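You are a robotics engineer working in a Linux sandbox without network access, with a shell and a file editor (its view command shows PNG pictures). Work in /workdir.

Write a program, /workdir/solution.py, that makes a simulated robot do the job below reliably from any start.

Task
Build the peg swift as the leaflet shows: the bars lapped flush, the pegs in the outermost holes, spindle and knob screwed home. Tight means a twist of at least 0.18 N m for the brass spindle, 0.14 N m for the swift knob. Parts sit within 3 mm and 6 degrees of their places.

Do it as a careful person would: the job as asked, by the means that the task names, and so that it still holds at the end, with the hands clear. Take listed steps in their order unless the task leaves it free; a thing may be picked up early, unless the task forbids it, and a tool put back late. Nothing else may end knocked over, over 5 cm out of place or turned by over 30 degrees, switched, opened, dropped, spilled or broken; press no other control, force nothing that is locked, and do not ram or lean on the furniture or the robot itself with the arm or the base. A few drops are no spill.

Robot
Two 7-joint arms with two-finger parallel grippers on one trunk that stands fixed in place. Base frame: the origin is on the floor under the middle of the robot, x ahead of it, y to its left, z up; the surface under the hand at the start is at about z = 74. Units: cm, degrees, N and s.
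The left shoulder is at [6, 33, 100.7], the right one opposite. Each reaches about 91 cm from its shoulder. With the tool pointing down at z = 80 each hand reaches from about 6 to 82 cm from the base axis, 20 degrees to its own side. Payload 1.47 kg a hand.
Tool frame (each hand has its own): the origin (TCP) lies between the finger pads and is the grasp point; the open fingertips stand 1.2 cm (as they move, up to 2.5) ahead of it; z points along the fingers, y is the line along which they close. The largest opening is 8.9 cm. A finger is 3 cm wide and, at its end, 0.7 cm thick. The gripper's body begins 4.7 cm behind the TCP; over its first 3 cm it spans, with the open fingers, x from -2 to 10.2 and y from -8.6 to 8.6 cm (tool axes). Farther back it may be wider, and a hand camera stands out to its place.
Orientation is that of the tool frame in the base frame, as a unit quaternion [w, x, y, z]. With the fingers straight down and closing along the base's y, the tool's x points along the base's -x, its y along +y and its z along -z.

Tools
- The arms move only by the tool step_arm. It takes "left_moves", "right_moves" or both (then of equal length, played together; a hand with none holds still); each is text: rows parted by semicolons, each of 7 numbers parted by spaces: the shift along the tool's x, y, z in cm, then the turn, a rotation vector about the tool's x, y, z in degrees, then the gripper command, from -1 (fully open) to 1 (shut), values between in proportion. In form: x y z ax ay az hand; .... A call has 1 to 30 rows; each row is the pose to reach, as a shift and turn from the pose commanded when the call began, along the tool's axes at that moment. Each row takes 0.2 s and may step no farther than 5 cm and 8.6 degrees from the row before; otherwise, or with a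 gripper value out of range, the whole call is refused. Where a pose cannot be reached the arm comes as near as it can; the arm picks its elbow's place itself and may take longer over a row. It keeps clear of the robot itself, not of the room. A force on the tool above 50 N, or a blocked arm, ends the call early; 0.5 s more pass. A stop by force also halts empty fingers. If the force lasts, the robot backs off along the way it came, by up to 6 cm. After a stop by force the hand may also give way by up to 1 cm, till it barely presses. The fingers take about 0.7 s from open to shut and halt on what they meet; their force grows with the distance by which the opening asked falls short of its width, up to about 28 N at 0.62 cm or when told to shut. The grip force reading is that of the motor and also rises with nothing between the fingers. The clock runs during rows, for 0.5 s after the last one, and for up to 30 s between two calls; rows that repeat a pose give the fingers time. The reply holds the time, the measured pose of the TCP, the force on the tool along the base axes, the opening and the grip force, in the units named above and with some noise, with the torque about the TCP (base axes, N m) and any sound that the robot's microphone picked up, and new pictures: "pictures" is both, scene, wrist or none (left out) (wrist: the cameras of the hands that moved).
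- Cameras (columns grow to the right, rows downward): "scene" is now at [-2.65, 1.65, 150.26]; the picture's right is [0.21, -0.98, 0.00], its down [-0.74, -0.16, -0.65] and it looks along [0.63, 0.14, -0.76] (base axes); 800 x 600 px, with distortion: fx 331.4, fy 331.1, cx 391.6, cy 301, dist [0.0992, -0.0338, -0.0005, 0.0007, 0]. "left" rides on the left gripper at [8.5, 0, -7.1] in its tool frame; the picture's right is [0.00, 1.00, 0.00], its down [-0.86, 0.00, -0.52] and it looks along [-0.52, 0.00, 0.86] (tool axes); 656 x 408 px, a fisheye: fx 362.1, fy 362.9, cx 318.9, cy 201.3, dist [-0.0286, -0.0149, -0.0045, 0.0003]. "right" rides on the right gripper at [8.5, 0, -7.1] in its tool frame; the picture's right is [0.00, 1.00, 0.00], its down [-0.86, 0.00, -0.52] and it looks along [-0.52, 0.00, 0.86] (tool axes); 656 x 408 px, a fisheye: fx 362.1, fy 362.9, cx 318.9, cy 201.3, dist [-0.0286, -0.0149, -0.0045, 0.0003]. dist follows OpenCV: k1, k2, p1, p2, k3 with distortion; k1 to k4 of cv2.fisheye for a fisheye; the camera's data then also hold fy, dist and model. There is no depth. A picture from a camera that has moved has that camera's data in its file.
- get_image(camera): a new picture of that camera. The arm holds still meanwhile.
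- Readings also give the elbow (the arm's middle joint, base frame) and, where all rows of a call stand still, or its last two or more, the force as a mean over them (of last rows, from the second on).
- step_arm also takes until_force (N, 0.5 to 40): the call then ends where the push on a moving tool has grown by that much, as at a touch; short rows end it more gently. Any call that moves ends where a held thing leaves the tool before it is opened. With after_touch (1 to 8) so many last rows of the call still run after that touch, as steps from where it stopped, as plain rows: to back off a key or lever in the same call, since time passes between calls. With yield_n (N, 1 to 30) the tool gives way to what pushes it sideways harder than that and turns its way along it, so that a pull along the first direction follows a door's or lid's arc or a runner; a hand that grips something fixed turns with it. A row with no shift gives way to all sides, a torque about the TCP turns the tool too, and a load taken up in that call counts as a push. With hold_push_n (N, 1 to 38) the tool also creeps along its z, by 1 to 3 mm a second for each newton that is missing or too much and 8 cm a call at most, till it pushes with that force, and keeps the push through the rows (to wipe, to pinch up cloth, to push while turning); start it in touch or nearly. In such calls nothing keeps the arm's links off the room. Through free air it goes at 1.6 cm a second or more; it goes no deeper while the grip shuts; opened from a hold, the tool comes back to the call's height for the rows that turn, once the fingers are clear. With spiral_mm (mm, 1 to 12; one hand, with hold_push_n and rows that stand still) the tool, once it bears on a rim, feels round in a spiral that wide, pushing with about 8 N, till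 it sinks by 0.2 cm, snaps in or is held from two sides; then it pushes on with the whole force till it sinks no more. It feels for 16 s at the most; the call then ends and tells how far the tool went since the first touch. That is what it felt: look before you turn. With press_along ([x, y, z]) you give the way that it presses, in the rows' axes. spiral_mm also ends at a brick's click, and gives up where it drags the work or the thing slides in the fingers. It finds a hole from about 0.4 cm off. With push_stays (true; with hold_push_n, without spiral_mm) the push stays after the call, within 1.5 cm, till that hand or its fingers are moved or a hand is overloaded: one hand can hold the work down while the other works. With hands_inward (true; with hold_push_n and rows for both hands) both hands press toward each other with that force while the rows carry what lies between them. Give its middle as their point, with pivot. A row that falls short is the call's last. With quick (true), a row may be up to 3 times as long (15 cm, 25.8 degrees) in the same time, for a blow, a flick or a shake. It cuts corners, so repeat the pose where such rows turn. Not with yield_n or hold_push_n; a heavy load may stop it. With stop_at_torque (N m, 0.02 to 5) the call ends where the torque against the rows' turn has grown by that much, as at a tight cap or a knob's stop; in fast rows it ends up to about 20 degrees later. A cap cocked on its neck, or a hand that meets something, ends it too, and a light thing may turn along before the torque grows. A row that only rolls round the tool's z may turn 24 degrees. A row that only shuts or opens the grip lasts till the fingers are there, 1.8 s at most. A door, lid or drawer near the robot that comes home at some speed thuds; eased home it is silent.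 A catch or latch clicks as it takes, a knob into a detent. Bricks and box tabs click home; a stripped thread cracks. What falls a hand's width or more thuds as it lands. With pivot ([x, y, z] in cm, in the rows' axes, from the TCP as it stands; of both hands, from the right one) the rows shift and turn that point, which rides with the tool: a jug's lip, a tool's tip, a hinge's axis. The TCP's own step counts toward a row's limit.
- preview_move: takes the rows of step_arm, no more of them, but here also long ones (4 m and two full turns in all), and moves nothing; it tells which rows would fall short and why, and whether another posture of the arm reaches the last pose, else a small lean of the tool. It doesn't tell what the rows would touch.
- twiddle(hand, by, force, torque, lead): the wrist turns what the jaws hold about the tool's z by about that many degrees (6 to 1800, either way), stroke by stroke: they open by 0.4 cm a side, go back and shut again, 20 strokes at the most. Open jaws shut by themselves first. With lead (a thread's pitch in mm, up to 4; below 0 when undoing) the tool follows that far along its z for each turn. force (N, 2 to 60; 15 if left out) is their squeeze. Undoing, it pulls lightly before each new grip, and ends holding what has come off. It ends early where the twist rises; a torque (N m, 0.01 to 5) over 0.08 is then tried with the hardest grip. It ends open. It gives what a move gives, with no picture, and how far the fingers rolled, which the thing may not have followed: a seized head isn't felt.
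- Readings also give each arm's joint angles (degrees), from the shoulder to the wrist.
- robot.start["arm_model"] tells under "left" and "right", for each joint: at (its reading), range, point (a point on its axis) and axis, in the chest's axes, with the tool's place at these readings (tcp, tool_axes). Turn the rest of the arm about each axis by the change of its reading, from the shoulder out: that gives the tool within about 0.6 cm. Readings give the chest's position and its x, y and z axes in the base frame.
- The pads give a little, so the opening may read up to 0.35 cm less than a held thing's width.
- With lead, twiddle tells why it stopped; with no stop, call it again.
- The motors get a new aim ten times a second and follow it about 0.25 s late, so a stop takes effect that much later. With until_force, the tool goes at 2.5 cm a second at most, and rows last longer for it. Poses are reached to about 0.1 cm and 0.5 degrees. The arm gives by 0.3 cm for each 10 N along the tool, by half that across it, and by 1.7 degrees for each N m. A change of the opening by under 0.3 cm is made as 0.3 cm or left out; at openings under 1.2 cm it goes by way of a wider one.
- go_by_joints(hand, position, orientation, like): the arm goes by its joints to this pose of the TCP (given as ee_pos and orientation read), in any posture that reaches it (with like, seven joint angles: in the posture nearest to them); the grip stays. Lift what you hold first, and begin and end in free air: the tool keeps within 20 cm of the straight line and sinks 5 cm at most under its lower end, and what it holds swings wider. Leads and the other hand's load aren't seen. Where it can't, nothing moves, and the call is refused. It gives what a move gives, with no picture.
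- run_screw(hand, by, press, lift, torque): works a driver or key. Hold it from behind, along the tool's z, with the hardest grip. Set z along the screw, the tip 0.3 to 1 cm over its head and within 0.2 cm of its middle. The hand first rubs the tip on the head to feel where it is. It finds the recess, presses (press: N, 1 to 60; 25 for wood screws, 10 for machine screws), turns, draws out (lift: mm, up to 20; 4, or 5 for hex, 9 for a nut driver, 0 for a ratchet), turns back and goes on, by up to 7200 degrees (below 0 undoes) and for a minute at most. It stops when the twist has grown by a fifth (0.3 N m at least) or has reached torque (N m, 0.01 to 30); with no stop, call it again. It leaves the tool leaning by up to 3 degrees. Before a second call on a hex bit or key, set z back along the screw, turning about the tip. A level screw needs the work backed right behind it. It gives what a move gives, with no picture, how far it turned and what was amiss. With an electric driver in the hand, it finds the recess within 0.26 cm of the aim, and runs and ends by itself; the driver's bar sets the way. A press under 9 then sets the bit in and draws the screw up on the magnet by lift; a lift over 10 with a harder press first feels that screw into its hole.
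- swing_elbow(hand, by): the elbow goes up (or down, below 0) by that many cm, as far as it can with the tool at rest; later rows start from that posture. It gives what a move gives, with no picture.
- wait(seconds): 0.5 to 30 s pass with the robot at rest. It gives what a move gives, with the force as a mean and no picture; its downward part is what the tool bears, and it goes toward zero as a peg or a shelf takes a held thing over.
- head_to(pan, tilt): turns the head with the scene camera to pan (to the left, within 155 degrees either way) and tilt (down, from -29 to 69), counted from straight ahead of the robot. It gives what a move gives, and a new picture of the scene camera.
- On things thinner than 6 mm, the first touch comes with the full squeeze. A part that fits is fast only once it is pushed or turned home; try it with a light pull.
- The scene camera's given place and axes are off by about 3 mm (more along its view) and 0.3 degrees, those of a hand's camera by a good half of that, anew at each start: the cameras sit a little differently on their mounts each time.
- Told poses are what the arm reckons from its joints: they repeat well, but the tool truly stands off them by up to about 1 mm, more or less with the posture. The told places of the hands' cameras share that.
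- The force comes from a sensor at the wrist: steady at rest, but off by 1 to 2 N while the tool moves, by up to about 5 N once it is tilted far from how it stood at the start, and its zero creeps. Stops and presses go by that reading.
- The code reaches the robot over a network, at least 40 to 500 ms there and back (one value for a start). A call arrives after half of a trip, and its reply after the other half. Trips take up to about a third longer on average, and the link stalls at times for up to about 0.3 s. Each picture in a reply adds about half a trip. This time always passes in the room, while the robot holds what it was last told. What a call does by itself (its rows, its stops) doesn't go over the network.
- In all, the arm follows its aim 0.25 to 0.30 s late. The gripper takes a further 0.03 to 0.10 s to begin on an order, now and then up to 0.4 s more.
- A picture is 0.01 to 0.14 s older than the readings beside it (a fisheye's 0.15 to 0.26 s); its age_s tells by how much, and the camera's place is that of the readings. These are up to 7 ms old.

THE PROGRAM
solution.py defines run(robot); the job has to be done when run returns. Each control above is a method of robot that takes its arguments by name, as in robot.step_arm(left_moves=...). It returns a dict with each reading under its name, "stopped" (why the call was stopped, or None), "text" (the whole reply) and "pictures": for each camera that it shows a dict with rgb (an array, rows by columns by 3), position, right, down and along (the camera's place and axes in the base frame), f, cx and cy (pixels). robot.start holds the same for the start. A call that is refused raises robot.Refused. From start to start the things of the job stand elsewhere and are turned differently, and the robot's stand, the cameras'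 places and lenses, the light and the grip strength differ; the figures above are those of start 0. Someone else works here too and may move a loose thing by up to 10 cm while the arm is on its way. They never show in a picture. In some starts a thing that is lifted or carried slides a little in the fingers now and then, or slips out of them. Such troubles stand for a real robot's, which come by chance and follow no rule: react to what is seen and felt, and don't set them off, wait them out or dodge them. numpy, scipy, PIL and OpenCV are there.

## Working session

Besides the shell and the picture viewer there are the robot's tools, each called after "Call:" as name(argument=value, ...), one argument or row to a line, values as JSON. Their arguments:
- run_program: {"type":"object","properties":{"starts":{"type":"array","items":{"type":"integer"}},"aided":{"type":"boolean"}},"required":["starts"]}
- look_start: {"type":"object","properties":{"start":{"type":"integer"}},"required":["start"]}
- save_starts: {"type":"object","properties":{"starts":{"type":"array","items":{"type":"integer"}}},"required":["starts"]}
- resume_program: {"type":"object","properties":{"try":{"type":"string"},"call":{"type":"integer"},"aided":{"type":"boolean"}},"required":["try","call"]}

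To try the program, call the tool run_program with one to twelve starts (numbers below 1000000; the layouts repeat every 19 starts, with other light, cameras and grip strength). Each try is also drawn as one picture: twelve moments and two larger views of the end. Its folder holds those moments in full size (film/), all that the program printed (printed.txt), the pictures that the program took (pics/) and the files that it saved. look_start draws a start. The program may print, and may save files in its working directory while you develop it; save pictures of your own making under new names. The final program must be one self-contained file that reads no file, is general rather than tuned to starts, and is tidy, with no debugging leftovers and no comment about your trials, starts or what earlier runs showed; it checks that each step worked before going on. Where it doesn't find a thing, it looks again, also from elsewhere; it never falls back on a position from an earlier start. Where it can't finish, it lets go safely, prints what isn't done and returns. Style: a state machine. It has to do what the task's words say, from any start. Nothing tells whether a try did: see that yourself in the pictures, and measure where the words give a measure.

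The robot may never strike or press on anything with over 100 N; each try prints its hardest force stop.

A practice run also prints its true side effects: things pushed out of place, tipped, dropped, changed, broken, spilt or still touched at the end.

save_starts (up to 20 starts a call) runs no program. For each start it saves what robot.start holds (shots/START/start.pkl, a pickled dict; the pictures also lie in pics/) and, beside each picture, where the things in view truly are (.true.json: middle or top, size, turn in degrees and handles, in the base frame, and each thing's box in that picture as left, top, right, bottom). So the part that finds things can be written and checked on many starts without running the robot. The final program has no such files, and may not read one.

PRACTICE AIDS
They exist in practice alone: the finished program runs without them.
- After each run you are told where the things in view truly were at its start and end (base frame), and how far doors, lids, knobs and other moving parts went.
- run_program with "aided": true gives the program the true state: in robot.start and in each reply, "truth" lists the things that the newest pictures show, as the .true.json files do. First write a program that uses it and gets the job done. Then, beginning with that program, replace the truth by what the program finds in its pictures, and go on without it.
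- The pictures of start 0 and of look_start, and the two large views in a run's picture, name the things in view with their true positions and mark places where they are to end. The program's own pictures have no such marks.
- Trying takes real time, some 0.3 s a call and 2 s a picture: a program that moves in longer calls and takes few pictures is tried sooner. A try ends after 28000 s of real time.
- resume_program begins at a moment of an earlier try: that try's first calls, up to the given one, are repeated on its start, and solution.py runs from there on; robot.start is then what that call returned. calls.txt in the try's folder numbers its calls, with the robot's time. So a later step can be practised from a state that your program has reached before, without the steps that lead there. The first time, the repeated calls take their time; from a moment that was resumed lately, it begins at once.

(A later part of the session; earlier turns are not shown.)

```bash
cd /workdir && cat dev/src/20_picture.py dev/src/25_fit.py; awk 'length>120{c++} END{print c}' dev/src/*.py; awk 'length>130{c++} END{print c}' dev/src/*.py
```

```text
# ---------------------------------------------------------------- pictures

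class Picture:
    """One camera picture with its lens and its place."""

    def __init__(self, data):
        self.rgb = cv2.GaussianBlur(np.asarray(data["rgb"], np.float32), (0, 0), 0.6)
        self.fisheye = data.get("model") == "fisheye"
        self.focal = np.array([data["f"], data.get("fy", data["f"])], float)
        self.centre = np.array([data["cx"], data["cy"]], float)
        self.dist = np.array(data.get("dist", np.zeros(5)), float)
        self.told = Pose(np.array(data["position"], float), np.array([data["right"], data["down"], data["along"]]).T)
        self.camera = self.told
        self.clear = np.pad(np.ones(np.subtract(self.rgb.shape[:2], 4), np.float32), 2)
        if self.fisheye:
            rows, columns = np.indices(self.clear.shape)
            self.clear[np.hypot(columns - self.centre[0], rows - self.centre[1]) > 0.97 * self.focal[0]] = 0

    def remount(self, mount):
        """Corrects the told place and axes by a shift and a rotation vector in the camera's own frame."""
        self.camera = self.told @ Pose(mount[:3], from_rotvec(mount[3:]))

    def project(self, points):
        local, k = self.camera.to_local(points), self.dist
        if self.fisheye:
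            radius = np.hypot(local[..., 0], local[..., 1]) + 1e-12
            angle = np.minimum(np.arctan2(radius, local[..., 2]), 1.4)
            a2 = angle ** 2
            scale = angle * (1 + a2 * (k[0] + a2 * (k[1] + a2 * (k[2] + a2 * k[3])))) / radius
            return local[..., :2] * scale[..., None] * self.focal + self.centre
        depth = np.maximum(local[..., 2], 1.0)
        a, b = local[..., 0] / depth, local[..., 1] / depth
        r2 = np.minimum(a * a + b * b, 2.6)
        scale = 1 + r2 * (k[0] + r2 * (k[1] + r2 * k[4]))
        u = a * scale + 2 * k[2] * a * b + k[3] * (r2 + 2 * a * a)
        v = b * scale + k[2] * (r2 + 2 * b * b) + 2 * k[3] * a * b
        return np.stack([u, v], -1) * self.focal + self.centre

    def sample(self, pixels, image=None):
        """Bilinear colours at an array of pixels of any shape."""
        image = self.rgb if image is None else image
        flat = np.asarray(pixels, np.float32).reshape(-1, 2)
        padded = np.zeros((len(flat) // 1024 + 1, 1024, 2), np.float32)
        padded.reshape(-1, 2)[:len(flat)] = flat
        values = cv2.remap(image, padded, None, cv2.INTER_LINEAR, borderMode=cv2.BORDER_REPLICATE)
        return values.reshape(padded.size // 2, -1)[:len(flat)].reshape(pixels.shape[:-1] + image.shape[2:])

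    def shows(self, pixels):
        return self.sample(pixels, self.clear) > 0.99

    def without(self, solids):
        """The picture with solids masked out; each is given by points on its surface, in order along it."""
        masked = copy.copy(self)
        masked.clear = self.clear.copy()
        for points in solids:
            for first in range(0, len(points), 30):
                hull = cv2.convexHull(self.project(points[first:first + 44]).round().astype(np.int32))
                cv2.fillConvexPoly(masked.clear, hull, 0)
                cv2.polylines(masked.clear, [hull], True, 0, 7)
        return masked


# ---------------------------------------------------------------- fitting outlines to pictures
# An outline is an array of edge samples. Each has four rows: its point, the edge's direction, the direction
# out of the part, and the colour weights under which the part is brighter than what adjoins it.

WOODIER = (0.7, 0.0, -0.7)
BRIGHTER = (0.6, 0.4, 0.0)
WARMER = (0.9, 0.0, -0.4)
DARKER = (0.0, -0.4, -0.6)
YELLOWER = (0.2, 0.55, -0.85)
REDDER = (0.7, -0.6, -0.4)
ANY_CHANGE = (0.0, 0.0, 0.0)


def edge_samples(points, directions, outward, contrast):
    return np.stack(np.broadcast_arrays(points, directions, outward, contrast), 1).astype(float)


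def straight_edge(start, end, outward, contrast, spacing=0.3):
    start, end = np.array(start, float), np.array(end, float)
    count = max(2, round(np.linalg.norm(end - start) / spacing))
    points = start + (np.arange(count)[:, None] + 0.5) / count * (end - start)
    return edge_samples(points, unit(end - start), outward, contrast)


def round_edge(centre, radius, contrast, count, hole=False):
    angles = np.linspace(0, 2 * np.pi, count, endpoint=False)
    radial = np.stack([np.cos(angles), np.sin(angles), 0 * angles], 1)
    return edge_samples(centre + radius * radial, np.cross(UP, radial), -radial if hole else radial, contrast)


def arc_toward(eye, rim, low=-1.0, high=1.0):
    """The part of a rim round z where the cosine of the angle to the eye's bearing lies between low and high."""
    cosine = rim[:, 2] @ heading(bearing(eye))
    return rim[(cosine >= low) & (cosine <= high)]


def flanks(eye, lower, upper, contrast):
    """The two silhouette lines of a cone round z between two (radius, height) pairs."""
    (r0, z0), (r1, z1) = lower, upper
    cosine = (r0 + (r1 - r0) / (z1 - z0) * (eye[2] - z0)) / max(math.hypot(eye[0], eye[1]), 1e-6)
    if abs(cosine) >= 1:
        return np.zeros((0, 4, 3))
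    radials = [heading(bearing(eye) + side * math.degrees(math.acos(cosine))) for side in (1, -1)]
    return np.concatenate([straight_edge(r0 * r + z0 * UP, r1 * r + z1 * UP, r, contrast, 0.2) for r in radials])


def silhouette(eye, profile, contrast):
    """The outline of a convex solid turned round z from (radius, height) pairs."""
    pairs = list(itertools.pairwise(profile))
    parts = [flanks(eye, lower, upper, contrast) for lower, upper in pairs if upper[1] - lower[1] > 0.4]
    slopes = [None] + [(r1 - r0) / (z1 - z0) for (r0, z0), (r1, z1) in pairs] + [None]
    for (radius, z), below, above in zip(profile, slopes, slopes[1:]):
        rim = round_edge(z * UP, radius, contrast, max(16, round(30 * radius)))
        facing = [((eye - rim[:, 0]) * (cap * UP if slope is None else rim[:, 2] - slope * UP)).sum(1) > 0
                  for slope, cap in ((below, -1), (above, 1))]
        rim[:, 2] = unit(rim[:, 0] - (profile[0][1] + profile[-1][1]) / 2 * UP)
        parts.append(rim[facing[0] != facing[1]])
    return np.concatenate(parts)


def block_outline(eye, box, contrast):
    """The outline of a box given by two opposite corners, stopping short of its corners."""
    middle, half, parts = box.mean(0), (box[1] - box[0]) / 2, []
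    for axis, *signs in itertools.product(range(3), (1, -1), (1, -1)):
        along, *normals = np.roll(np.eye(3), -axis, 0) * np.c_[[1, *signs]]
        if sum((eye - middle - normal * half) @ normal > 0 for normal in normals) == 1:
            centre, reach = middle + sum(normals) * half, along * (half - 0.3)
            parts.append(straight_edge(centre - reach, centre + reach, sum(normals), contrast, 0.2 if axis else 0.3))
    return np.concatenate(parts)


def unhidden(eye, samples, profile):
    """The samples whose lines of sight just miss a solid turned round z."""
    rays = samples[:, 0] + np.linspace(-10, 10, 101)[:, None, None] * unit(samples[:, 0] - eye)
    radii, heights = np.transpose(profile)
    depth = np.interp(rays[..., 2], heights, radii, 0, 0) - np.hypot(rays[..., 0], rays[..., 1])
    return samples[depth.max(0) < 0.03]


def placed(outline, pose, eye):
    """The samples that outline(eye) gives for a part at the pose, in the pose's parent frame."""
    samples = outline(pose.to_local(eye))
    samples[:, :3] = samples[:, :3] @ pose.axes.T
    samples[:, 0] += pose.at
    return samples


def edge_strength(change, contrast):
    return np.where(contrast.any(-1), (change * contrast).sum(-1), 0.5 * np.linalg.norm(change, axis=-1))


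def search(pictures, outline, poses, shifts, gap, most=130):
    """Of the poses, each under all shifts, the one whose outline shows best; it is probed gap cm to both sides."""
    def scores_in(picture, pose):
        samples = placed(outline, pose, picture.camera.at)
        samples = samples[::1 + len(samples) // most]
        across = unit(np.cross(samples[:, 1], samples[:, 0] - picture.camera.at))
        across *= gap * np.sign((across * samples[:, 2]).sum(1, keepdims=True))
        inside, outside = (picture.project(samples[:, 0] + side * across + shifts[:, None]) for side in (-1, 1))
        strength = edge_strength(picture.sample(inside) - picture.sample(outside), samples[:, 3])
        return (np.tanh(strength / 25) * picture.shows((inside + outside) / 2)).mean(1)

    best, found = -math.inf, None
    for pose in poses:
        scores = sum(scores_in(picture, pose) for picture in pictures)
        if scores.max() > best:
            best, found = scores.max(), pose.shifted(shifts[scores.argmax()])
    return found


def find_edges(picture, samples, reach):
    """Looks up to reach pixels to both sides of each sample for its edge.

    Returns the number of samples in view and, for those with a plain edge, their points, the pixels found and
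    the normals in the picture.
    """
    pixels = picture.project(samples[:, 0])
    along = unit(picture.project(samples[:, 0] + 0.01 * samples[:, 1]) - pixels + 1e-9)
    normal = along[:, ::-1] * (1, -1)
    outward = picture.project(samples[:, 0] + 0.01 * samples[:, 2]) - pixels
    normal *= np.where((normal * outward).sum(1) < 0, -1, 1)[:, None]
    seen = picture.shows(pixels + 2 * normal) & picture.shows(pixels - 2 * normal)
    samples, pixels, along, normal = samples[seen], pixels[seen], along[seen], normal[seen]
    if not len(samples):
        return 0, samples[:, 0], pixels, normal
    offsets = np.arange(-reach - 1.5, reach + 1.6, 0.5)
    comb = pixels[:, None] + offsets[:, None] * normal[:, None]
    colours = sum(picture.sample(comb + shift * along[:, None]) for shift in (-1, 0, 1)) / 3
    drop = edge_strength(colours[:, :-4] - colours[:, 4:], samples[:, None, 3]) * picture.shows(comb[:, 2:-2])
    offsets, rows = offsets[2:-2], np.arange(len(drop))
    best = 1 + np.argmax((drop * (1 - 0.3 * (offsets / reach) ** 2))[:, 1:-1], 1)
    before, peak, after = drop[rows, best - 1], drop[rows, best], drop[rows, best + 1]
    offset = offsets[best] + np.clip(0.25 * (after - before) / np.maximum(2 * peak - before - after, 1e-6), -0.5, 0.5)
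    plain = (peak > max(3.0, 0.25 * np.median(peak))) & (np.abs(offset) < reach + 0.4)
    return len(samples), samples[plain, 0], (pixels + offset[:, None] * normal)[plain], normal[plain]


def fit(pictures, outline, posed, spread, reaches=(8, 4, 2, 2)):
    """Adjusts parameters, from zero and by about their spread, till a part's outline lies on the pictures' edges.

    posed(parameters) gives the part's pose. Returns the parameters and the share of the samples in view that
    lie on an edge.
    """
    spread = np.array(spread, float)
    parameters, share = np.zeros(len(spread)), 0.0
    for reach in reaches:
        start = posed(parameters)
        edges = [find_edges(picture, placed(outline, start, picture.camera.at), reach) for picture in pictures]
        if sum(len(found[1]) for found in edges) < 10:
            return parameters, 0.0

        def misses(values):
            motion = posed(values) @ start.inverse()
            return np.concatenate([((picture.project(motion.to_parent(points)) - pixels) * normals).sum(1)
                                   for picture, (_, points, pixels, normals) in zip(pictures, edges)])

        def costs(values):
            miss, scale = misses(values), 0.25 * reach
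            return np.r_[np.sign(miss) * scale * np.sqrt(np.log1p((miss / scale) ** 2)), 0.5 * values / spread]

        parameters = optimize.least_squares(costs, parameters, x_scale=spread, max_nfev=15, ftol=1e-4).x
        share = (np.abs(misses(parameters)) < 1.0).sum() / sum(found[0] for found in edges)
    return parameters, share
44
12
```

```bash
cd /workdir && awk 'length>120{print FILENAME":"FNR": "$0}' dev/src/*.py | sed 's#dev/src/##'; wc -l /tmp/mc[23].txt;  grep -h -e FAIL -e Error /tmp/mc[23].txt | cut -c1-520
```

```text
30_parts.py:97:         return [Grasp.of(standing, pinch(point, tool_axes(0, tilt), self.width).turned(yaw, ORIGIN.at), awkwardness(tilt), standing.turned(yaw))
30_parts.py:106:             grasps.append(Grasp.of(lying, tool, awkwardness(tilt) + abs(roll) / 5 + abs(offset) / 8, lying.rotated(rolled, middle)))
30_parts.py:115:         self.length, self.width, self.top, self.bore, self.peg_holes, self.tint = length, width, top, bore, peg_holes, tint
30_parts.py:125:         rims = [round_edge((end * x, 0, self.box[face, 2]), 0.455, WARMER, 20, hole=True) for x in self.peg_holes for end in (1, -1)]
30_parts.py:131:         return np.concatenate([ends[np.abs(ends[:, 0, 0]) > self.width / 2 + 0.6], lap[lap[:, 1, 0] > 0.5], self.holes(eye)])
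30_parts.py:141:         return [slopes, [pose @ self.on_back for pose in slopes], *([pose @ lie for pose in turns] for lie in self.on_edges)]
30_parts.py:152:         return self.grasps_across(lying.shifted(-floor * UP), middle + floor / 2 * lying.axes[2], (4.4, -4.4, 8, -8), self.tilts,
30_parts.py:162:     """A round shape that lies on its side. grips are the heights on its axis at which it may be held, the best first."""
30_parts.py:174:                     for grasp in self.grasps_across(self.resting, grip * UP, (0,), STEEP_AND_SLANTING, (0, 15, -15, 25, -25))]
30_parts.py:176:         return [Grasp.of(self.resting, pinch(point, tool_axes(180 * (tilt > 0), tilt), self.width).shifted(-0.1 * UP), 5 * rank)
30_parts.py:191:         pin = np.concatenate([flanks(eye, (0.498, 1.8), (0.498, 4.2), ANY_CHANGE), flanks(eye, (0.39, 4.7), (0.39, 5.1), ANY_CHANGE)])
30_parts.py:227:         return np.concatenate([round_edge(ORIGIN.at, 1.52, ANY_CHANGE, 46), round_edge(ORIGIN.at, 0.38, BRIGHTER, 36, hole=True)])
30_parts.py:237:             slanting = [grasp._replace(cost=-2) for grasp in self.grasps_round(self.on_head, 1.3 * UP - 0.5 * AHEAD, (26,))]
30_parts.py:240:             slanting = [Grasp.of(self.on_side, pinch(self.on_side.to_parent(2.0 * UP), tool_axes(180, 26), self.width), -2)]
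30_parts.py:257:         parts = [unhidden(eye, np.concatenate([silhouette(eye, piece, REDDER) for piece in self.pieces]), sum(self.pieces, []))]
35_survey.py:168:         return points[:, 2].min() < self.table_z + 0.8 or spatial.KDTree(self.obstacles(thing)).query(points)[0].min() < 1.2
35_survey.py:171:         """Levels the pose of a stray that is nearly level; a part that rests aright on the table is no longer astray."""
35_survey.py:274:                 score, place, yaw = view.match(view.like(Peg.tint, (0.45, 0.14, 0.14)), oblong(10.4, 2), 8, range(0, 180, 6), allowed)
40_hand.py:34:         self.chain = Chain(start["arm_model"][name], Pose(np.array(start["chest position"]), np.array(start["chest axes"]).T))
40_hand.py:135:                                     orientation=np.roll(Rotation.from_matrix(goal.axes).as_quat(), 1).tolist())["stopped"]
40_hand.py:138:             stopped = self.play([Pose(np.maximum(pose.at, at_height(pose.at, min(goal.at[2], poses[0].at[2]))), pose.axes)
50_plan.py:69:         return any(self.way_up(transfer.hand, thing.pose @ transfer.grasp.tool, 11.0, (thing.shape, transfer.grasp.held), obstacles)
50_plan.py:129:         return (self.bench.lower_foot.built and flat_distance(pose.at, self.bench.site.at) < 0.6 and pose.axes[2, 2] > 0.99
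50_plan.py:172:                              + flat_distance(tool.at, hand.chain.shoulder) / 30, Transfer(hand, grasp, thing.shape.width + 2 * gap))
50_plan.py:214:         return place.shifted(ahead * heading(place.yaw) + math.copysign(aside, left @ (hand.chain.shoulder - place.at)) * left
50_plan.py:223:         for place, goal in sorted(places, key=lambda entry: abs(wrap(entry[0].yaw - bearing(hand.chain.shoulder - entry[0].at)))
50_plan.py:261:             free = (gaps > 3.5) & (bench.depth_on_table(points).min(1) > roaming) & (self.room(thing, points, bench.site) > 2.5)
50_plan.py:285:             return next(filter(None, (self.handover(thing, *take, yaw) for take in takes for yaw in range(45, 360, 90))), None)
50_plan.py:320:             sequel = transfer and self.to_free_place(bar, [(Transfer(taker, Grasp.of(meeting, tool, 0), transfer.opening), posture)])
50_plan.py:340:             tool = Pose(top - heading(way), tool_axes(way + turned, tilt)) @ Pose(-1.5 * np.sign(tilt) * AHEAD - fingertip(0) * UP)
50_plan.py:356:             if (abs(tool.axes[2, 1]) < 0.05 and self.is_clear(route, transfer.opening, bench.obstacles(*bench.swift), 0.3)
50_plan.py:368:                 gaps.append(others.query(np.concatenate([part.points for part in bench.swift]), distance_upper_bound=3)[0].min())
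50_plan.py:385:                     options.append((np.linalg.norm(shift) + abs(degrees) / 10 + 30 * (not self.site_serves()), shift, degrees))
50_plan.py:404:         return next((drag for drag in pushes if self.slides_clear(*drag, thing) and self.drag(*drag, self.bench.top_bars[-1])), None)
60_skills.py:30:     return level_fit([picture], outline, search([picture], outline, map(pose.turned, turns), lattice(steps, steps, (0,)), 0.25))
60_skills.py:102:             poses = [lie.shifted(at_height(guess.at, self.bench.table_z + level)) for lie in lies for level in spaced(0, 9, 1.2)]
60_skills.py:104:             views = [self.uncovered(picture, [thing], start.to_parent(shape.skin)[:, 2].max() + 1) for picture in pictures]
60_skills.py:221:         return Pose(at_height(place, self.bench.table_z + height), tool_axes(bearing(hand.chain.shoulder - place) + turned))
60_skills.py:267:         spot = spots[np.argmax(np.minimum(gaps, 2 * bench.depth_on_table(spots)).clip(max=14) - np.abs(spots[:, 1]) / 20)]
60_skills.py:285:         """Brings a hand just over a thing as plan(thing) says, planning anew after a close look. Returns the transfer."""
60_skills.py:500:             self.approach(hand, self.upright(hand, thing.pose.at, max(thing.points[:, 2].max() - self.bench.table_z + 4, 13), turned))
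60_skills.py:545:             hand.servo(Pose(at_height(bench.site.at, bench.table_z + thread.grip_height), tool_axes(hand.pose.yaw)), tolerance=0.08)
60_skills.py:595:         moves = [hand.rows([hand.pose.shifted(by * UP)] * 4, hand.pose) for hand, by in zip(self.hands, (left_by, right_by))]
70_machine.py:74:         return next((earlier for earlier in order[:number] if earlier in self.parts and not self.parts[earlier].built), state)
   55 /tmp/mc2.txt
   59 /tmp/mc3.txt
  114 total
203 FAIL KNOB 50s max 10 aside upper arm [62. 46.]; aside spindle [ 52. -22.]; MOVED knob [ 78. -34.]; DROPPED lower arm [51. 41.]; DROPPED upper arm [59. 32.]; !no way knob.; !no way knob.; !no way knob.; !no way, close knob.; !no way knob.; !no way knob.
241 FAIL KNOB 44s max 6 DROPPED upper arm [59. 45.]; aside spindle [ 52. -22.]; DROPPED knob [ 94. -44.]; MOVED lower foot [71. -7.]; !no way knob.; !no way knob.; !no way knob.; !no way knob.; !no way knob.; !no way knob.
```

```bash
cd /workdir; ls; ls dev dev/src; wc -l dev/src/*.py; ps aux | grep t_mc | head; tail -5 /tmp/mc2.txt /tmp/mc3.txt; grep -ci fail /tmp/mc2.txt /tmp/mc3.txt
```

```text
dev
pics
runs
shots
solution.py
start0
dev:
benches.pkl
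build.py
cam.py
devlog.py
ed.py
env.py
exp1.py
lg.py
lib0.py
m1.py
ov.py
sh.py
src
src_029
src_032
src_035
src_041
src_old
stats.py
t_case.py
t_drag.py
t_edge.py
t_mc.py
t_plan.py
t_stray.py
t_survey.py
tail.py

dev/src:
00_head.py
10_geom.py
20_picture.py
25_fit.py
30_parts.py
35_survey.py
40_hand.py
50_plan.py
60_skills.py
70_machine.py
    21 dev/src/00_head.py
   214 dev/src/10_geom.py
    62 dev/src/20_picture.py
   165 dev/src/25_fit.py
   308 dev/src/30_parts.py
   310 dev/src/35_survey.py
   154 dev/src/40_hand.py
   404 dev/src/50_plan.py
   620 dev/src/60_skills.py
   188 dev/src/70_machine.py
  2446 total
agent     7270  0.0  0.0   7696  3252 ?        S    20:06   0:00 timeout 2300 python dev/t_mc.py 200 200
agent     7273  0.0  0.0   7696  3212 ?        S    20:06   0:00 timeout 2300 python dev/t_mc.py 400 200
agent     7369  0.0  0.0   4320  2648 ?        S    20:18   0:00 grep t_mc
/tmp/mc2.txt:2
/tmp/mc3.txt:0tail: option used in invalid context -- 5
```

```bash
cd /workdir; cat dev/src/00_head.py dev/src/70_machine.py; cat dev/build.py
```

```text
"""Builds the peg swift.

A state machine works through the leaflet's steps. Before each step the scene camera surveys the table; the
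hand cameras then fit the parts' outlines to a fraction of a millimetre. Every step is checked by touch and by
sight, and a step that fails is tried again from a new survey. Units: cm, degrees, N, N m.
"""

import collections
import contextlib
import copy
import dataclasses
import enum
import functools
import itertools
import math
import typing

import cv2
import numpy as np
from scipy import optimize, spatial
from scipy.spatial.transform import Rotation


# ---------------------------------------------------------------- the state machine

class State(enum.Enum):
    """The states in their order, each with what it gets done."""

    CALIBRATE = "finding the table and setting up the cameras"
    LOWER_FOOT = "laying down the lower foot"
    UPPER_FOOT = "lapping the upper foot over it"
    SPINDLE = "standing the spindle in the feet"
    TIGHTEN_SPINDLE = "screwing the spindle home"
    WASHER = "putting on the washer"
    LOWER_ARM = "putting on the lower arm"
    UPPER_ARM = "lapping the upper arm over it"
    KNOB = "starting the knob on its thread"
    TIGHTEN_KNOB = "screwing the knob home"
    PEGS = "setting the pegs in the outermost holes"
    ALIGN = "turning the arms as the leaflet shows them"
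    DONE = "done"
    GIVE_UP = "giving up"


class Machine:
    """Each state has an action, which returns True once the state's work is done and checked."""

    MOST_SETBACKS = 6
    MOST_ROUNDS = 24

    def __init__(self, robot):
        self.builder = Builder(robot)
        self.bench, self.planner = bench, _ = self.builder.bench, self.builder.planner
        self.rounds, self.setbacks = collections.Counter(), collections.Counter()
        self.parts = {
            State.LOWER_FOOT: bench.lower_foot,
            State.UPPER_FOOT: bench.upper_foot,
            State.SPINDLE: bench.spindle,
            State.WASHER: bench.washer,
            State.LOWER_ARM: bench.lower_arm,
            State.UPPER_ARM: bench.upper_arm,
            State.KNOB: bench.knob,
        }
        self.actions = {
            State.CALIBRATE: self.calibrate,
            **{state: functools.partial(self.build_in, part) for state, part in self.parts.items()},
            State.TIGHTEN_SPINDLE: functools.partial(self.tighten, bench.spindle, Thread(0.18, 5.6, 8)),
            State.TIGHTEN_KNOB: functools.partial(self.tighten, bench.knob, Thread(0.14, 11.3, 5)),
            State.PEGS: self.set_peg,
            State.ALIGN: self.align,
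        }

    def run(self, state=State.CALIBRATE):
        while state not in (State.DONE, State.GIVE_UP):
            state = self.advance(state)
        self.clear_hands()

    def advance(self, state):
        """Surveys the table, runs a state's action once and returns the state that follows."""
        order = list(State)
        number = order.index(state)
        self.rounds[state] += 1
        try:
            self.builder.survey()
            if self.actions[state]():
                print(f"Done: {state.value}.")
                return order[number + 1]
        except Setback as setback:
            print(f"While {state.value}: {setback}.")
            self.setbacks[state] += 1
            self.clear_hands()
        if self.setbacks[state] >= self.MOST_SETBACKS or self.rounds[state] >= self.MOST_ROUNDS:
            print("Not done: " + "; ".join(step.value for step in order[number:order.index(State.DONE)]) + ".")
            return State.GIVE_UP
        return next((earlier for earlier in order[:number] if earlier in self.parts and not self.parts[earlier].built), state)

    def clear_hands(self):
        try:
            self.builder.recover()
        except Setback as setback:
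            print(f"While clearing the hands: {setback}.")

    def calibrate(self):
        self.builder.touch_table()
        self.builder.survey()
        for hand in self.builder.hands:
            self.builder.calibrate_camera(hand)
        return True

    def made_way(self, thing):
        """Moves a part that is astray, in the way or out of easy reach, or else the swift. Returns whether it did."""
        builder, bench, planner = self.builder, self.bench, self.planner
        if not bench.swift:
            bench.planned_site = planner.choose_site()
        elif thing is bench.upper_foot and not planner.site_serves():
            bench.lower_foot.built = False
            raise Setback("the lower foot has been moved off its site")
        strays = [part for part in bench.known(thing) if part.astray]
        intruders = [part for part in planner.in_the_way(bench.site, 0.0 if bench.swift else 1.0) if part is not thing]
        if (any(map(builder.put_aside, strays + intruders + planner.out_of_reach() + planner.crowding(thing)))
                or any(map(builder.drag_swift, intruders + [thing])) or any(map(builder.draw_out, intruders))):
            return True
        if intruders:
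            raise Setback(f"the {intruders[0].name} is in the way")
        return False

    def miss(self, name):
        """Turns the arms, which may hide a lost part, before the next survey."""
        if self.bench.upper_arm.built:
            self.builder.look_at_rotor()
            self.builder.spin(40, PEGGING_BEARING + 180)
            self.builder.release_rotor()
        raise Setback(f"{name} is nowhere to be seen")

    def build_in(self, thing):
        builder = self.builder
        if thing.pose is None:
            self.miss(f"the {thing.name}")
        if self.planner.is_in_place(thing):
            builder.count_in(thing)
            return True
        if self.made_way(thing):
            return False
        if self.planner.to_swift(thing) is None and (builder.put_aside(thing) or builder.draw_out(thing)):
            return False
        transfer = builder.take(thing, self.planner.to_swift)
        builder.lower_in(transfer.goal)
        if thing is self.bench.knob:
            builder.start_thread()
        builder.let_go()
        self.inspect(transfer.hand, thing)
        return True

    def inspect(self, hand, thing):
        self.builder.count_in(thing)
        if not self.builder.looks_seated(hand, thing):
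            thing.built, thing.astray = False, True
            raise Setback(f"the {thing.name} does not sit in its place")

    def tighten(self, thing, thread):
        self.builder.screw_home(thing, thread)
        return True

    def set_peg(self):
        """The left hand turns a free hole to the right hand and holds the arm against its push."""
        builder, bench, planner = self.builder, self.bench, self.planner
        if not bench.free_holes():
            return True
        pegs = sorted((peg for peg in bench.pegs if peg.pose and not peg.built),
                      key=lambda peg: (not peg.astray, flat_distance(peg.pose.at, bench.site.at)))
        if not pegs:
            self.miss("a peg")
        builder.look_at_rotor()
        degrees = min((hole - PEGGING_BEARING + 30) % 360 - 30 for hole in bench.free_holes())
        with bench.supposing():
            bench.turn_rotor(-degrees)
            hindered = pegs[0].astray and planner.to_swift(pegs[0]) is None
        remedies = (builder.put_aside, builder.drag_swift, builder.draw_out) if hindered else (builder.drag_swift,)
        if any(remedy(pegs[0]) for remedy in remedies):
            return False
        if degrees > 110:
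            builder.spin(90, PEGGING_BEARING + 180)
            builder.release_rotor()
            return False
        builder.spin(degrees, PEGGING_BEARING + 180)
        peg = next(filter(planner.to_swift, pegs), None)
        if peg is None:
            raise Setback("there is no way to take a peg")
        transfer = builder.take(peg, planner.to_swift)
        builder.plug_in(transfer.goal)
        builder.let_go()
        builder.release_rotor()
        self.inspect(transfer.hand, peg)
        return not bench.free_holes()

    def align(self):
        builder, bench = self.builder, self.bench
        builder.sight.locate_feet(builder.look_at_rotor())
        degrees = self.planner.left_to_turn(bench.lower_arm.pose.yaw)
        if degrees < 2.5:
            return True
        degrees = min(degrees, 90)
        builder.spin(degrees, PEGGING_BEARING + 225 - degrees / 2)
        builder.release_rotor()
        return False


def run(robot):
    Machine(robot).run()
"""build.py [final] | [stop=STATE] [resume=RUNDIR:CALL]"""
import glob,sys,pickle,base64,zlib
a=dict(x.split('=') if '=' in x else (x,1) for x in sys.argv[1:])
s=''.join(open(f).read() for f in sorted(glob.glob('/workdir/dev/src/*.py')))
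if 'final' not in a:
    r=None
    if 'resume' in a:
        L=[]
        for e in a['resume'].split(','):
            d,n=e.split(':'); st=pickle.load(open('/workdir/runs/'+d+'/dev.pkl','rb'))['states'][int(n)]
            n0,lg=pickle.load(open('/workdir/runs/'+d+'/log.pkl','rb')); L.append((lg[int(n)-n0-1][2]['clock'],int(n),*st)); print(L[-1][:3])
        r=base64.b64encode(zlib.compress(pickle.dumps(L))).decode()
    s+=open('/workdir/dev/tail.py').read()+'_RESUME=%r\n_STOP=%r\n_LIMIT=%s\n_SETBACKS=%s\n'%(r,a.get('stop'),a.get('limit',2200),a.get('setbacks',3))
if 'final' not in a: s+='_DROPS=%s\n_ODDS=dict(%s)\n_SEED=%s\n'%(a.get('drops',0),a.get('odds','').replace(':','='),a.get('seed',0))
if 'final' not in a: s+='_UPSET=%r\n'%(tuple(a['upset'].split(',')) if 'upset' in a else None,)
compile(s,'solution.py','exec'); open('/workdir/solution.py','w').write(s); print(len(s.splitlines()),'lines')
```

```bash
cd /workdir; cat dev/src/60_skills.py | sed -n 1,330p
```

```text
# ---------------------------------------------------------------- seeing

def level_fit(pictures, outline, pose, spread=(1.0, 1.0, 0.01, 3.0), reaches=(8, 4, 2, 2)):
    """Fits a shift and a turn about the vertical. Returns the pose and the share of the outline that shows."""
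    def posed(values):
        return pose.shifted(values[:3]).turned(values[3])

    values, share = fit(pictures, outline, posed, spread, reaches)
    return posed(values), share


def free_fit(pictures, outline, frame, pose, spread):
    """Fits shifts along a frame's axes and turns about them. Returns the pose in that frame and the share."""
    def posed(values):
        return Pose(values[:3], from_rotvec(values[3:])) @ pose

    for _ in range(3):
        values, share = fit(pictures, outline, lambda values: frame @ posed(values), spread)
        pose = posed(values)
        if np.abs(values / spread).max() < 3.5:
            break
    return pose, share


def find_near(picture, outline, pose, turns, distance=2.1):
    """Like level_fit, for a pose that is known only to within a distance and some turns."""
    steps = spaced(-distance, distance, 0.3)
    return level_fit([picture], outline, search([picture], outline, map(pose.turned, turns), lattice(steps, steps, (0,)), 0.25))


def stacked(parts):
    """The outline of some bars with a last part on top of their middle, in the frame of the lowest."""
    def outline(eye):
        return np.concatenate([placed(part.shape.outline if part is parts[-1] else part.shape.sides,
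                                      parts[0].pose.inverse() @ part.pose, eye) for part in parts])
    return outline


class Sight:
    """Keeps the bench up to date from the cameras' pictures."""

    LEAST_SHARE = 0.35

    def __init__(self, rig, bench, hands):
        self.rig, self.bench, self.hands = rig, bench, hands
        self.scene_offset = np.zeros(3)

    def scene(self, pan, tilt):
        picture = Picture(self.rig.call("head_to", pan=pan, tilt=tilt)["pictures"]["scene"])
        picture.camera = picture.told.shifted(self.scene_offset)
        return picture.without([hand.pose.to_parent(corners(box + [[-1.5], [1.5]]))
                                for hand in self.hands for box in (*BODY_BOXES, *finger_boxes(hand.opening))])

    def mount(self, pictures, bar):
        """How a hand camera truly sits, from pictures of a bar with the hand turned all round."""
        pose, _ = find_near(pictures[0], bar.shape.outline, bar.pose, bar.shape.turns)

        def posed(values):
            for picture in pictures:
                picture.remount(values[3:])
            return pose.shifted(values[0] * AHEAD + values[1] * LEFT).turned(values[2])

        values, share = fit(pictures, bar.shape.outline, posed, (1, 1, 3) + (0.2,) * 6, (16, 8, 4, 2, 2))
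        if share < 0.6:
            raise Setback("the pictures of a hand camera do not agree")
        found = posed(values)
        self.scene_offset += found.at - bar.pose.at
        self.bench.shift_all(found.at - bar.pose.at)
        return values[3:]

    def uncovered(self, picture, things, level):
        """The picture without the other parts, as far as they stand above a level."""
        others = [part.points for part in self.bench.known(*things, self.bench.rack, self.bench.leaflet)]
        return picture.without([points[points[:, 2] > level] for points in others])

    def locate(self, picture, thing, grip):
        """Finds a loose thing near the place where it was last seen, and with it the bars beside the grip."""
        pose, share = find_near(picture, thing.shape.outline, thing.pose, thing.shape.turns)
        if share < self.LEAST_SHARE:
            raise Setback(f"the {thing.name} is not where it was")
        thing.pose = pose
        for bar in self.bench.known(thing):
            if isinstance(bar.shape, Bar) and not bar.built and flat_distance(bar.points, grip).min() < 7:
                pose, share = find_near(picture, bar.shape.outline, bar.pose, bar.shape.turns, 1.2)
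                bar.pose = pose if share > 0.6 else bar.pose

    @staticmethod
    def has_shifted(picture, bar):
        """Whether a bar's holes are missing from where they should show."""
        rims = placed(bar.shape.holes, bar.pose, picture.camera.at)[:, 0]
        in_view = picture.shows(picture.project(rims)).sum() > 30
        return in_view and level_fit([picture], bar.shape.holes, bar.pose, (0.2, 0.2, 0.05, 0.3))[1] < 0.25

    def find_stray(self, pictures, thing, guess):
        """The pose of a thing that lies in any way near a guess, on the table or on other things, or None."""
        shape, steps, found = thing.shape, spaced(-9, 9, 0.45), [(None, 0.5)]
        twins = [other.points for other in self.bench.known(thing) if other.shape.tint == shape.tint]
        pictures = [picture.without(twins) for picture in pictures]
        for lies in shape.lies(guess.yaw):
            poses = [lie.shifted(at_height(guess.at, self.bench.table_z + level)) for lie in lies for level in spaced(0, 9, 1.2)]
            start = search(pictures, shape.outline, poses, lattice(steps, steps, (0,)), 0.3, 60)
            views = [self.uncovered(picture, [thing], start.to_parent(shape.skin)[:, 2].max() + 1) for picture in pictures]
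            correction, share = free_fit(views, shape.outline, start, ORIGIN, (0.5, 0.5, 0.5, 5, 5, 5))
            if self.bench.bears(thing, start @ correction):
                found.append((start @ correction, share))
        return max(found, key=lambda entry: min(entry[1], shape.sure_share))[0]

    def locate_stack(self, picture, parts):
        """Where the lowest of some stacked parts of the swift now is."""
        old, outline = parts[0].pose, stacked(parts)
        picture = self.uncovered(picture, parts, parts[-1].points[:, 2].max() + 0.3)
        pose, share = max(level_fit([picture], outline, old), find_near(picture, outline, old, range(-44, 45, 2)),
                          key=lambda found: found[1])
        if share < self.LEAST_SHARE:
            raise Setback("the swift is not where it was")
        return pose

    def locate_swift(self, picture):
        """Finds the swift by its topmost bars, and by the washer while that lies bare."""
        bench = self.bench
        if bench.swift:
            parts = bench.top_bars + [bench.washer] * (bench.swift[-1] is bench.washer)
            old, pose = parts[0].pose, self.locate_stack(picture, parts)
            bench.move_top_bars(pose.at - old.at, wrap(pose.yaw - old.yaw))

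    def locate_feet(self, picture):
        """Finds how the feet are turned under the arms."""
        degrees = wrap(self.locate_stack(picture, self.bench.feet).yaw - self.bench.site.yaw)
        self.bench.move_swift(np.zeros(3), degrees)
        self.bench.turn_rotor(-degrees)

    def is_seated(self, picture, thing):
        """Whether a part of the swift shows at the height at which it is thought to be."""
        try:
            self.locate_swift(picture)
        except Setback:
            return False
        picture = self.uncovered(picture, [thing], thing.points[:, 2].max() + 0.3)
        start = search([picture], thing.shape.outline, [thing.pose], lattice((0,), (0,), spaced(-0.4, 2.4, 0.1)), 0.15)
        pose, share = level_fit([picture], thing.shape.outline, start, (0.04, 0.04, 0.5, 1.0), (4, 2, 2))
        return share > self.LEAST_SHARE and -0.7 < pose.at[2] - thing.pose.at[2] < 0.35

    @staticmethod
    def in_hand(picture, tool, shape, held):
        """A load's pose in the hand, allowing for a slide between the pads."""
        def refit(start, handicap):
            pose, share = free_fit([picture], shape.outline, tool, start, (0.15, 0.15, 0.06, 0.3, 0.7, 1.0))
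            return pose, share - handicap

        found = [(held, Sight.LEAST_SHARE), refit(held, 0.0)]
        if found[-1][1] < 0.8:
            slides = lattice((-0.5, 0, 0.5), (0,), (0, 0.4, 0.8, 1.4))
            found += [refit(held.rotated(turn(LEFT, pitch), 1.5 * UP).shifted(slide),
                            0.08 * (1 + np.linalg.norm(slide) + abs(pitch) / 7))
                      for slide in slides for pitch in (-7, 0, 7)]
        return max(found, key=lambda entry: entry[1])[0]


# ---------------------------------------------------------------- handling the parts

@dataclasses.dataclass
class Load:
    """A thing in a hand, with its pose there and the way it came."""

    hand: Hand
    thing: Thing
    held: Pose
    route: list

    @property
    def pose(self):
        return self.hand.pose @ self.held


class Thread(typing.NamedTuple):
    """How a part is screwed home: the twist that is tight, the TCP's height over the table and the downward push."""

    twist: float
    grip_height: float
    push: float


class Builder:
    """The skills that the steps are made of."""

    def __init__(self, robot):
        self.rig = Rig(robot)
        self.left, self.right = self.hands = [Hand(self.rig, name) for name in ("left", "right")]
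        self.bench = Bench(table_z=74.0)
        self.sight = Sight(self.rig, self.bench, self.hands)
        self.planner = Planner(self.bench, self.hands)
        self.load = None

    # -- moving the empty hands

    def park(self, *hands):
        for hand in hands:
            hand.rise(self.planner.free_air)
            hand.swing_to(hand.PARKED)

    def approach(self, hand, pose):
        """Brings an empty hand to a pose, by way of free air unless it is nearly there."""
        way = self.planner.way_down(hand, pose)
        if way is None:
            raise Setback(f"the {hand.name} hand can't reach {pose.at.round()}")
        joints, poses = way
        if np.linalg.norm(hand.pose.at - pose.at) < 4 and abs(hand.joints[6] - joints[6]) < 40:
            hand.move(pose)
        else:
            hand.rise(self.planner.free_air)
            hand.swing_to(joints)
            hand.follow(poses)

    def nearest_hand(self, place):
        return min(self.hands, key=lambda hand: flat_distance(hand.chain.shoulder, place))

    def upright(self, hand, place, height, turned=0.0):
        """The hand pointing down at a height over the table, its wrist turned so far from the middle of its range."""
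        return Pose(at_height(place, self.bench.table_z + height), tool_axes(bearing(hand.chain.shoulder - place) + turned))

    # -- looking round

    def survey(self):
        """Finds all things with the scene camera; the hand cameras look for what it misses."""
        bench = self.bench
        self.park(*self.hands)
        self.examine(bench.things)
        lost = bench.missing()
        bench.survey(self.sight.scene(8, 48))
        self.examine(lost)
        hints = [thing.last_pose.at for thing in bench.missing() if thing.last_pose]
        for place in [*hints, *lattice((52, 76), (-40, -12, 16, 44), (0,))]:
            lost = bench.missing()
            if lost:
                picture, = self.look_round(self.nearest_hand(place), place, 25.0, (0,))
                bench.find_missing(TopView(picture, bench.table_z + 1.0))
                self.examine(lost)

    def look_round(self, hand, place, height, turns):
        """Pictures of a place with the wrist at several turns."""
        views = [hand.chain.raised(self.upright(hand, place, height, turned), 0) for turned in turns]
        hand.open_to(hand.WIDEST)
        self.approach(hand, views[0])
        pictures = []
        for view in views:
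            hand.move(view)
            pictures.append(hand.look())
        self.park(hand)
        return pictures

    def examine(self, things):
        """Looks at the strays among some things from two sides, to find just how they lie."""
        for thing in things:
            if thing.astray and thing.pose:
                pictures = self.look_round(self.nearest_hand(thing.pose.at), thing.pose.at, 21.0, (-65, 65))
                thing.last_pose, thing.pose = thing.pose, self.sight.find_stray(pictures, thing, thing.pose)
                if thing.pose:
                    self.bench.settle(thing)

    def touch_table(self):
        """Measures the table's height with a light touch on a bare spot."""
        bench = self.bench
        spots = lattice(np.arange(46, 66, 2.0), np.arange(-40, 41, 2.0), (0,))
        gaps = spatial.KDTree(bench.obstacles()[:, :2]).query(spots[:, :2])[0]
        spot = spots[np.argmax(np.minimum(gaps, 2 * bench.depth_on_table(spots)).clip(max=14) - np.abs(spots[:, 1]) / 20)]
        hand = self.nearest_hand(spot)
        hand.open_to(3.0)
        self.approach(hand, self.upright(hand, spot, 6.0))
        if not hand.feel(-7 * UP, 0.2):
            raise Setback("the table is not where it should be")
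        bench.table_z = hand.pose.at[2] - fingertip(3.0)

    def calibrate_camera(self, hand):
        ends = [(arm, arm.pose.to_parent(end * 14 * AHEAD)) for arm in self.bench.arms if arm.pose for end in (1, -1)]
        if not ends:
            raise Setback("the swift's arms are nowhere to be seen")
        arm, place = min(ends, key=lambda end: flat_distance(end[1], hand.chain.shoulder))
        hand.mount = self.sight.mount(self.look_round(hand, place, 14.0, (-135, -45, 45, 135)), arm)

    # -- taking, carrying and setting down

    def reach(self, thing, plan):
        """Brings a hand just over a thing as plan(thing) says, planning anew after a close look. Returns the transfer."""
        hand = None
        for close_look in (True, False):
            transfer = plan(thing)
            if transfer is None:
                raise Setback(f"there is no way to take the {thing.name}")
            if hand not in (None, transfer.hand):
                self.park(hand)
            hand, tool = transfer.hand, thing.pose @ transfer.grasp.tool
            hand.open_to(transfer.opening)
            self.approach(hand, self.planner.hover(hand, tool))
            if close_look and thing.built:
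                self.sight.locate_swift(hand.look())
            elif close_look:
                self.sight.locate(hand.look(), thing, tool.at)
        hand.servo(tool.shifted(2.5 * UP))
        return transfer

    def grip(self, thing, plan):
        transfer = self.reach(thing, plan)
        hand, tool = transfer.hand, thing.pose @ transfer.grasp.tool
        if hand.feel(-2.5 * UP, 0.3, force=4.0):
            raise Setback(f"the fingers met something at the {thing.name}")
        hand.servo(tool, tolerance=0.08)
        hand.open_to(0)
        if not hand.holds(thing.shape):
            raise Setback(f"the fingers missed the {thing.name}")
        return transfer

    def take(self, thing, plan):
        """Grips a loose thing and carries it to where the hand looks at its goal. Returns the transfer."""
        transfer = self.grip(thing, plan)
        hand, tool = transfer.hand, thing.pose @ transfer.grasp.tool
        if isinstance(thing.shape, Bar) and not thing.astray and self.sight.has_shifted(hand.look(), thing):
            raise Setback(f"the {thing.name} has shifted between the fingers")
        held = transfer.grasp.held.shifted(hand.pose.to_local(tool.at) * (1, 0, 1))
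        self.load = Load(hand, thing, held, [hand.pose] + transfer.route)
        self.carry()
        return transfer

    def carry(self):
        hand, route = self.load.hand, self.load.route
        try:
            hand.move(hand.pose.shifted(2.5 * UP), step=0.6)
            hand.follow(route[2:])
        finally:
```

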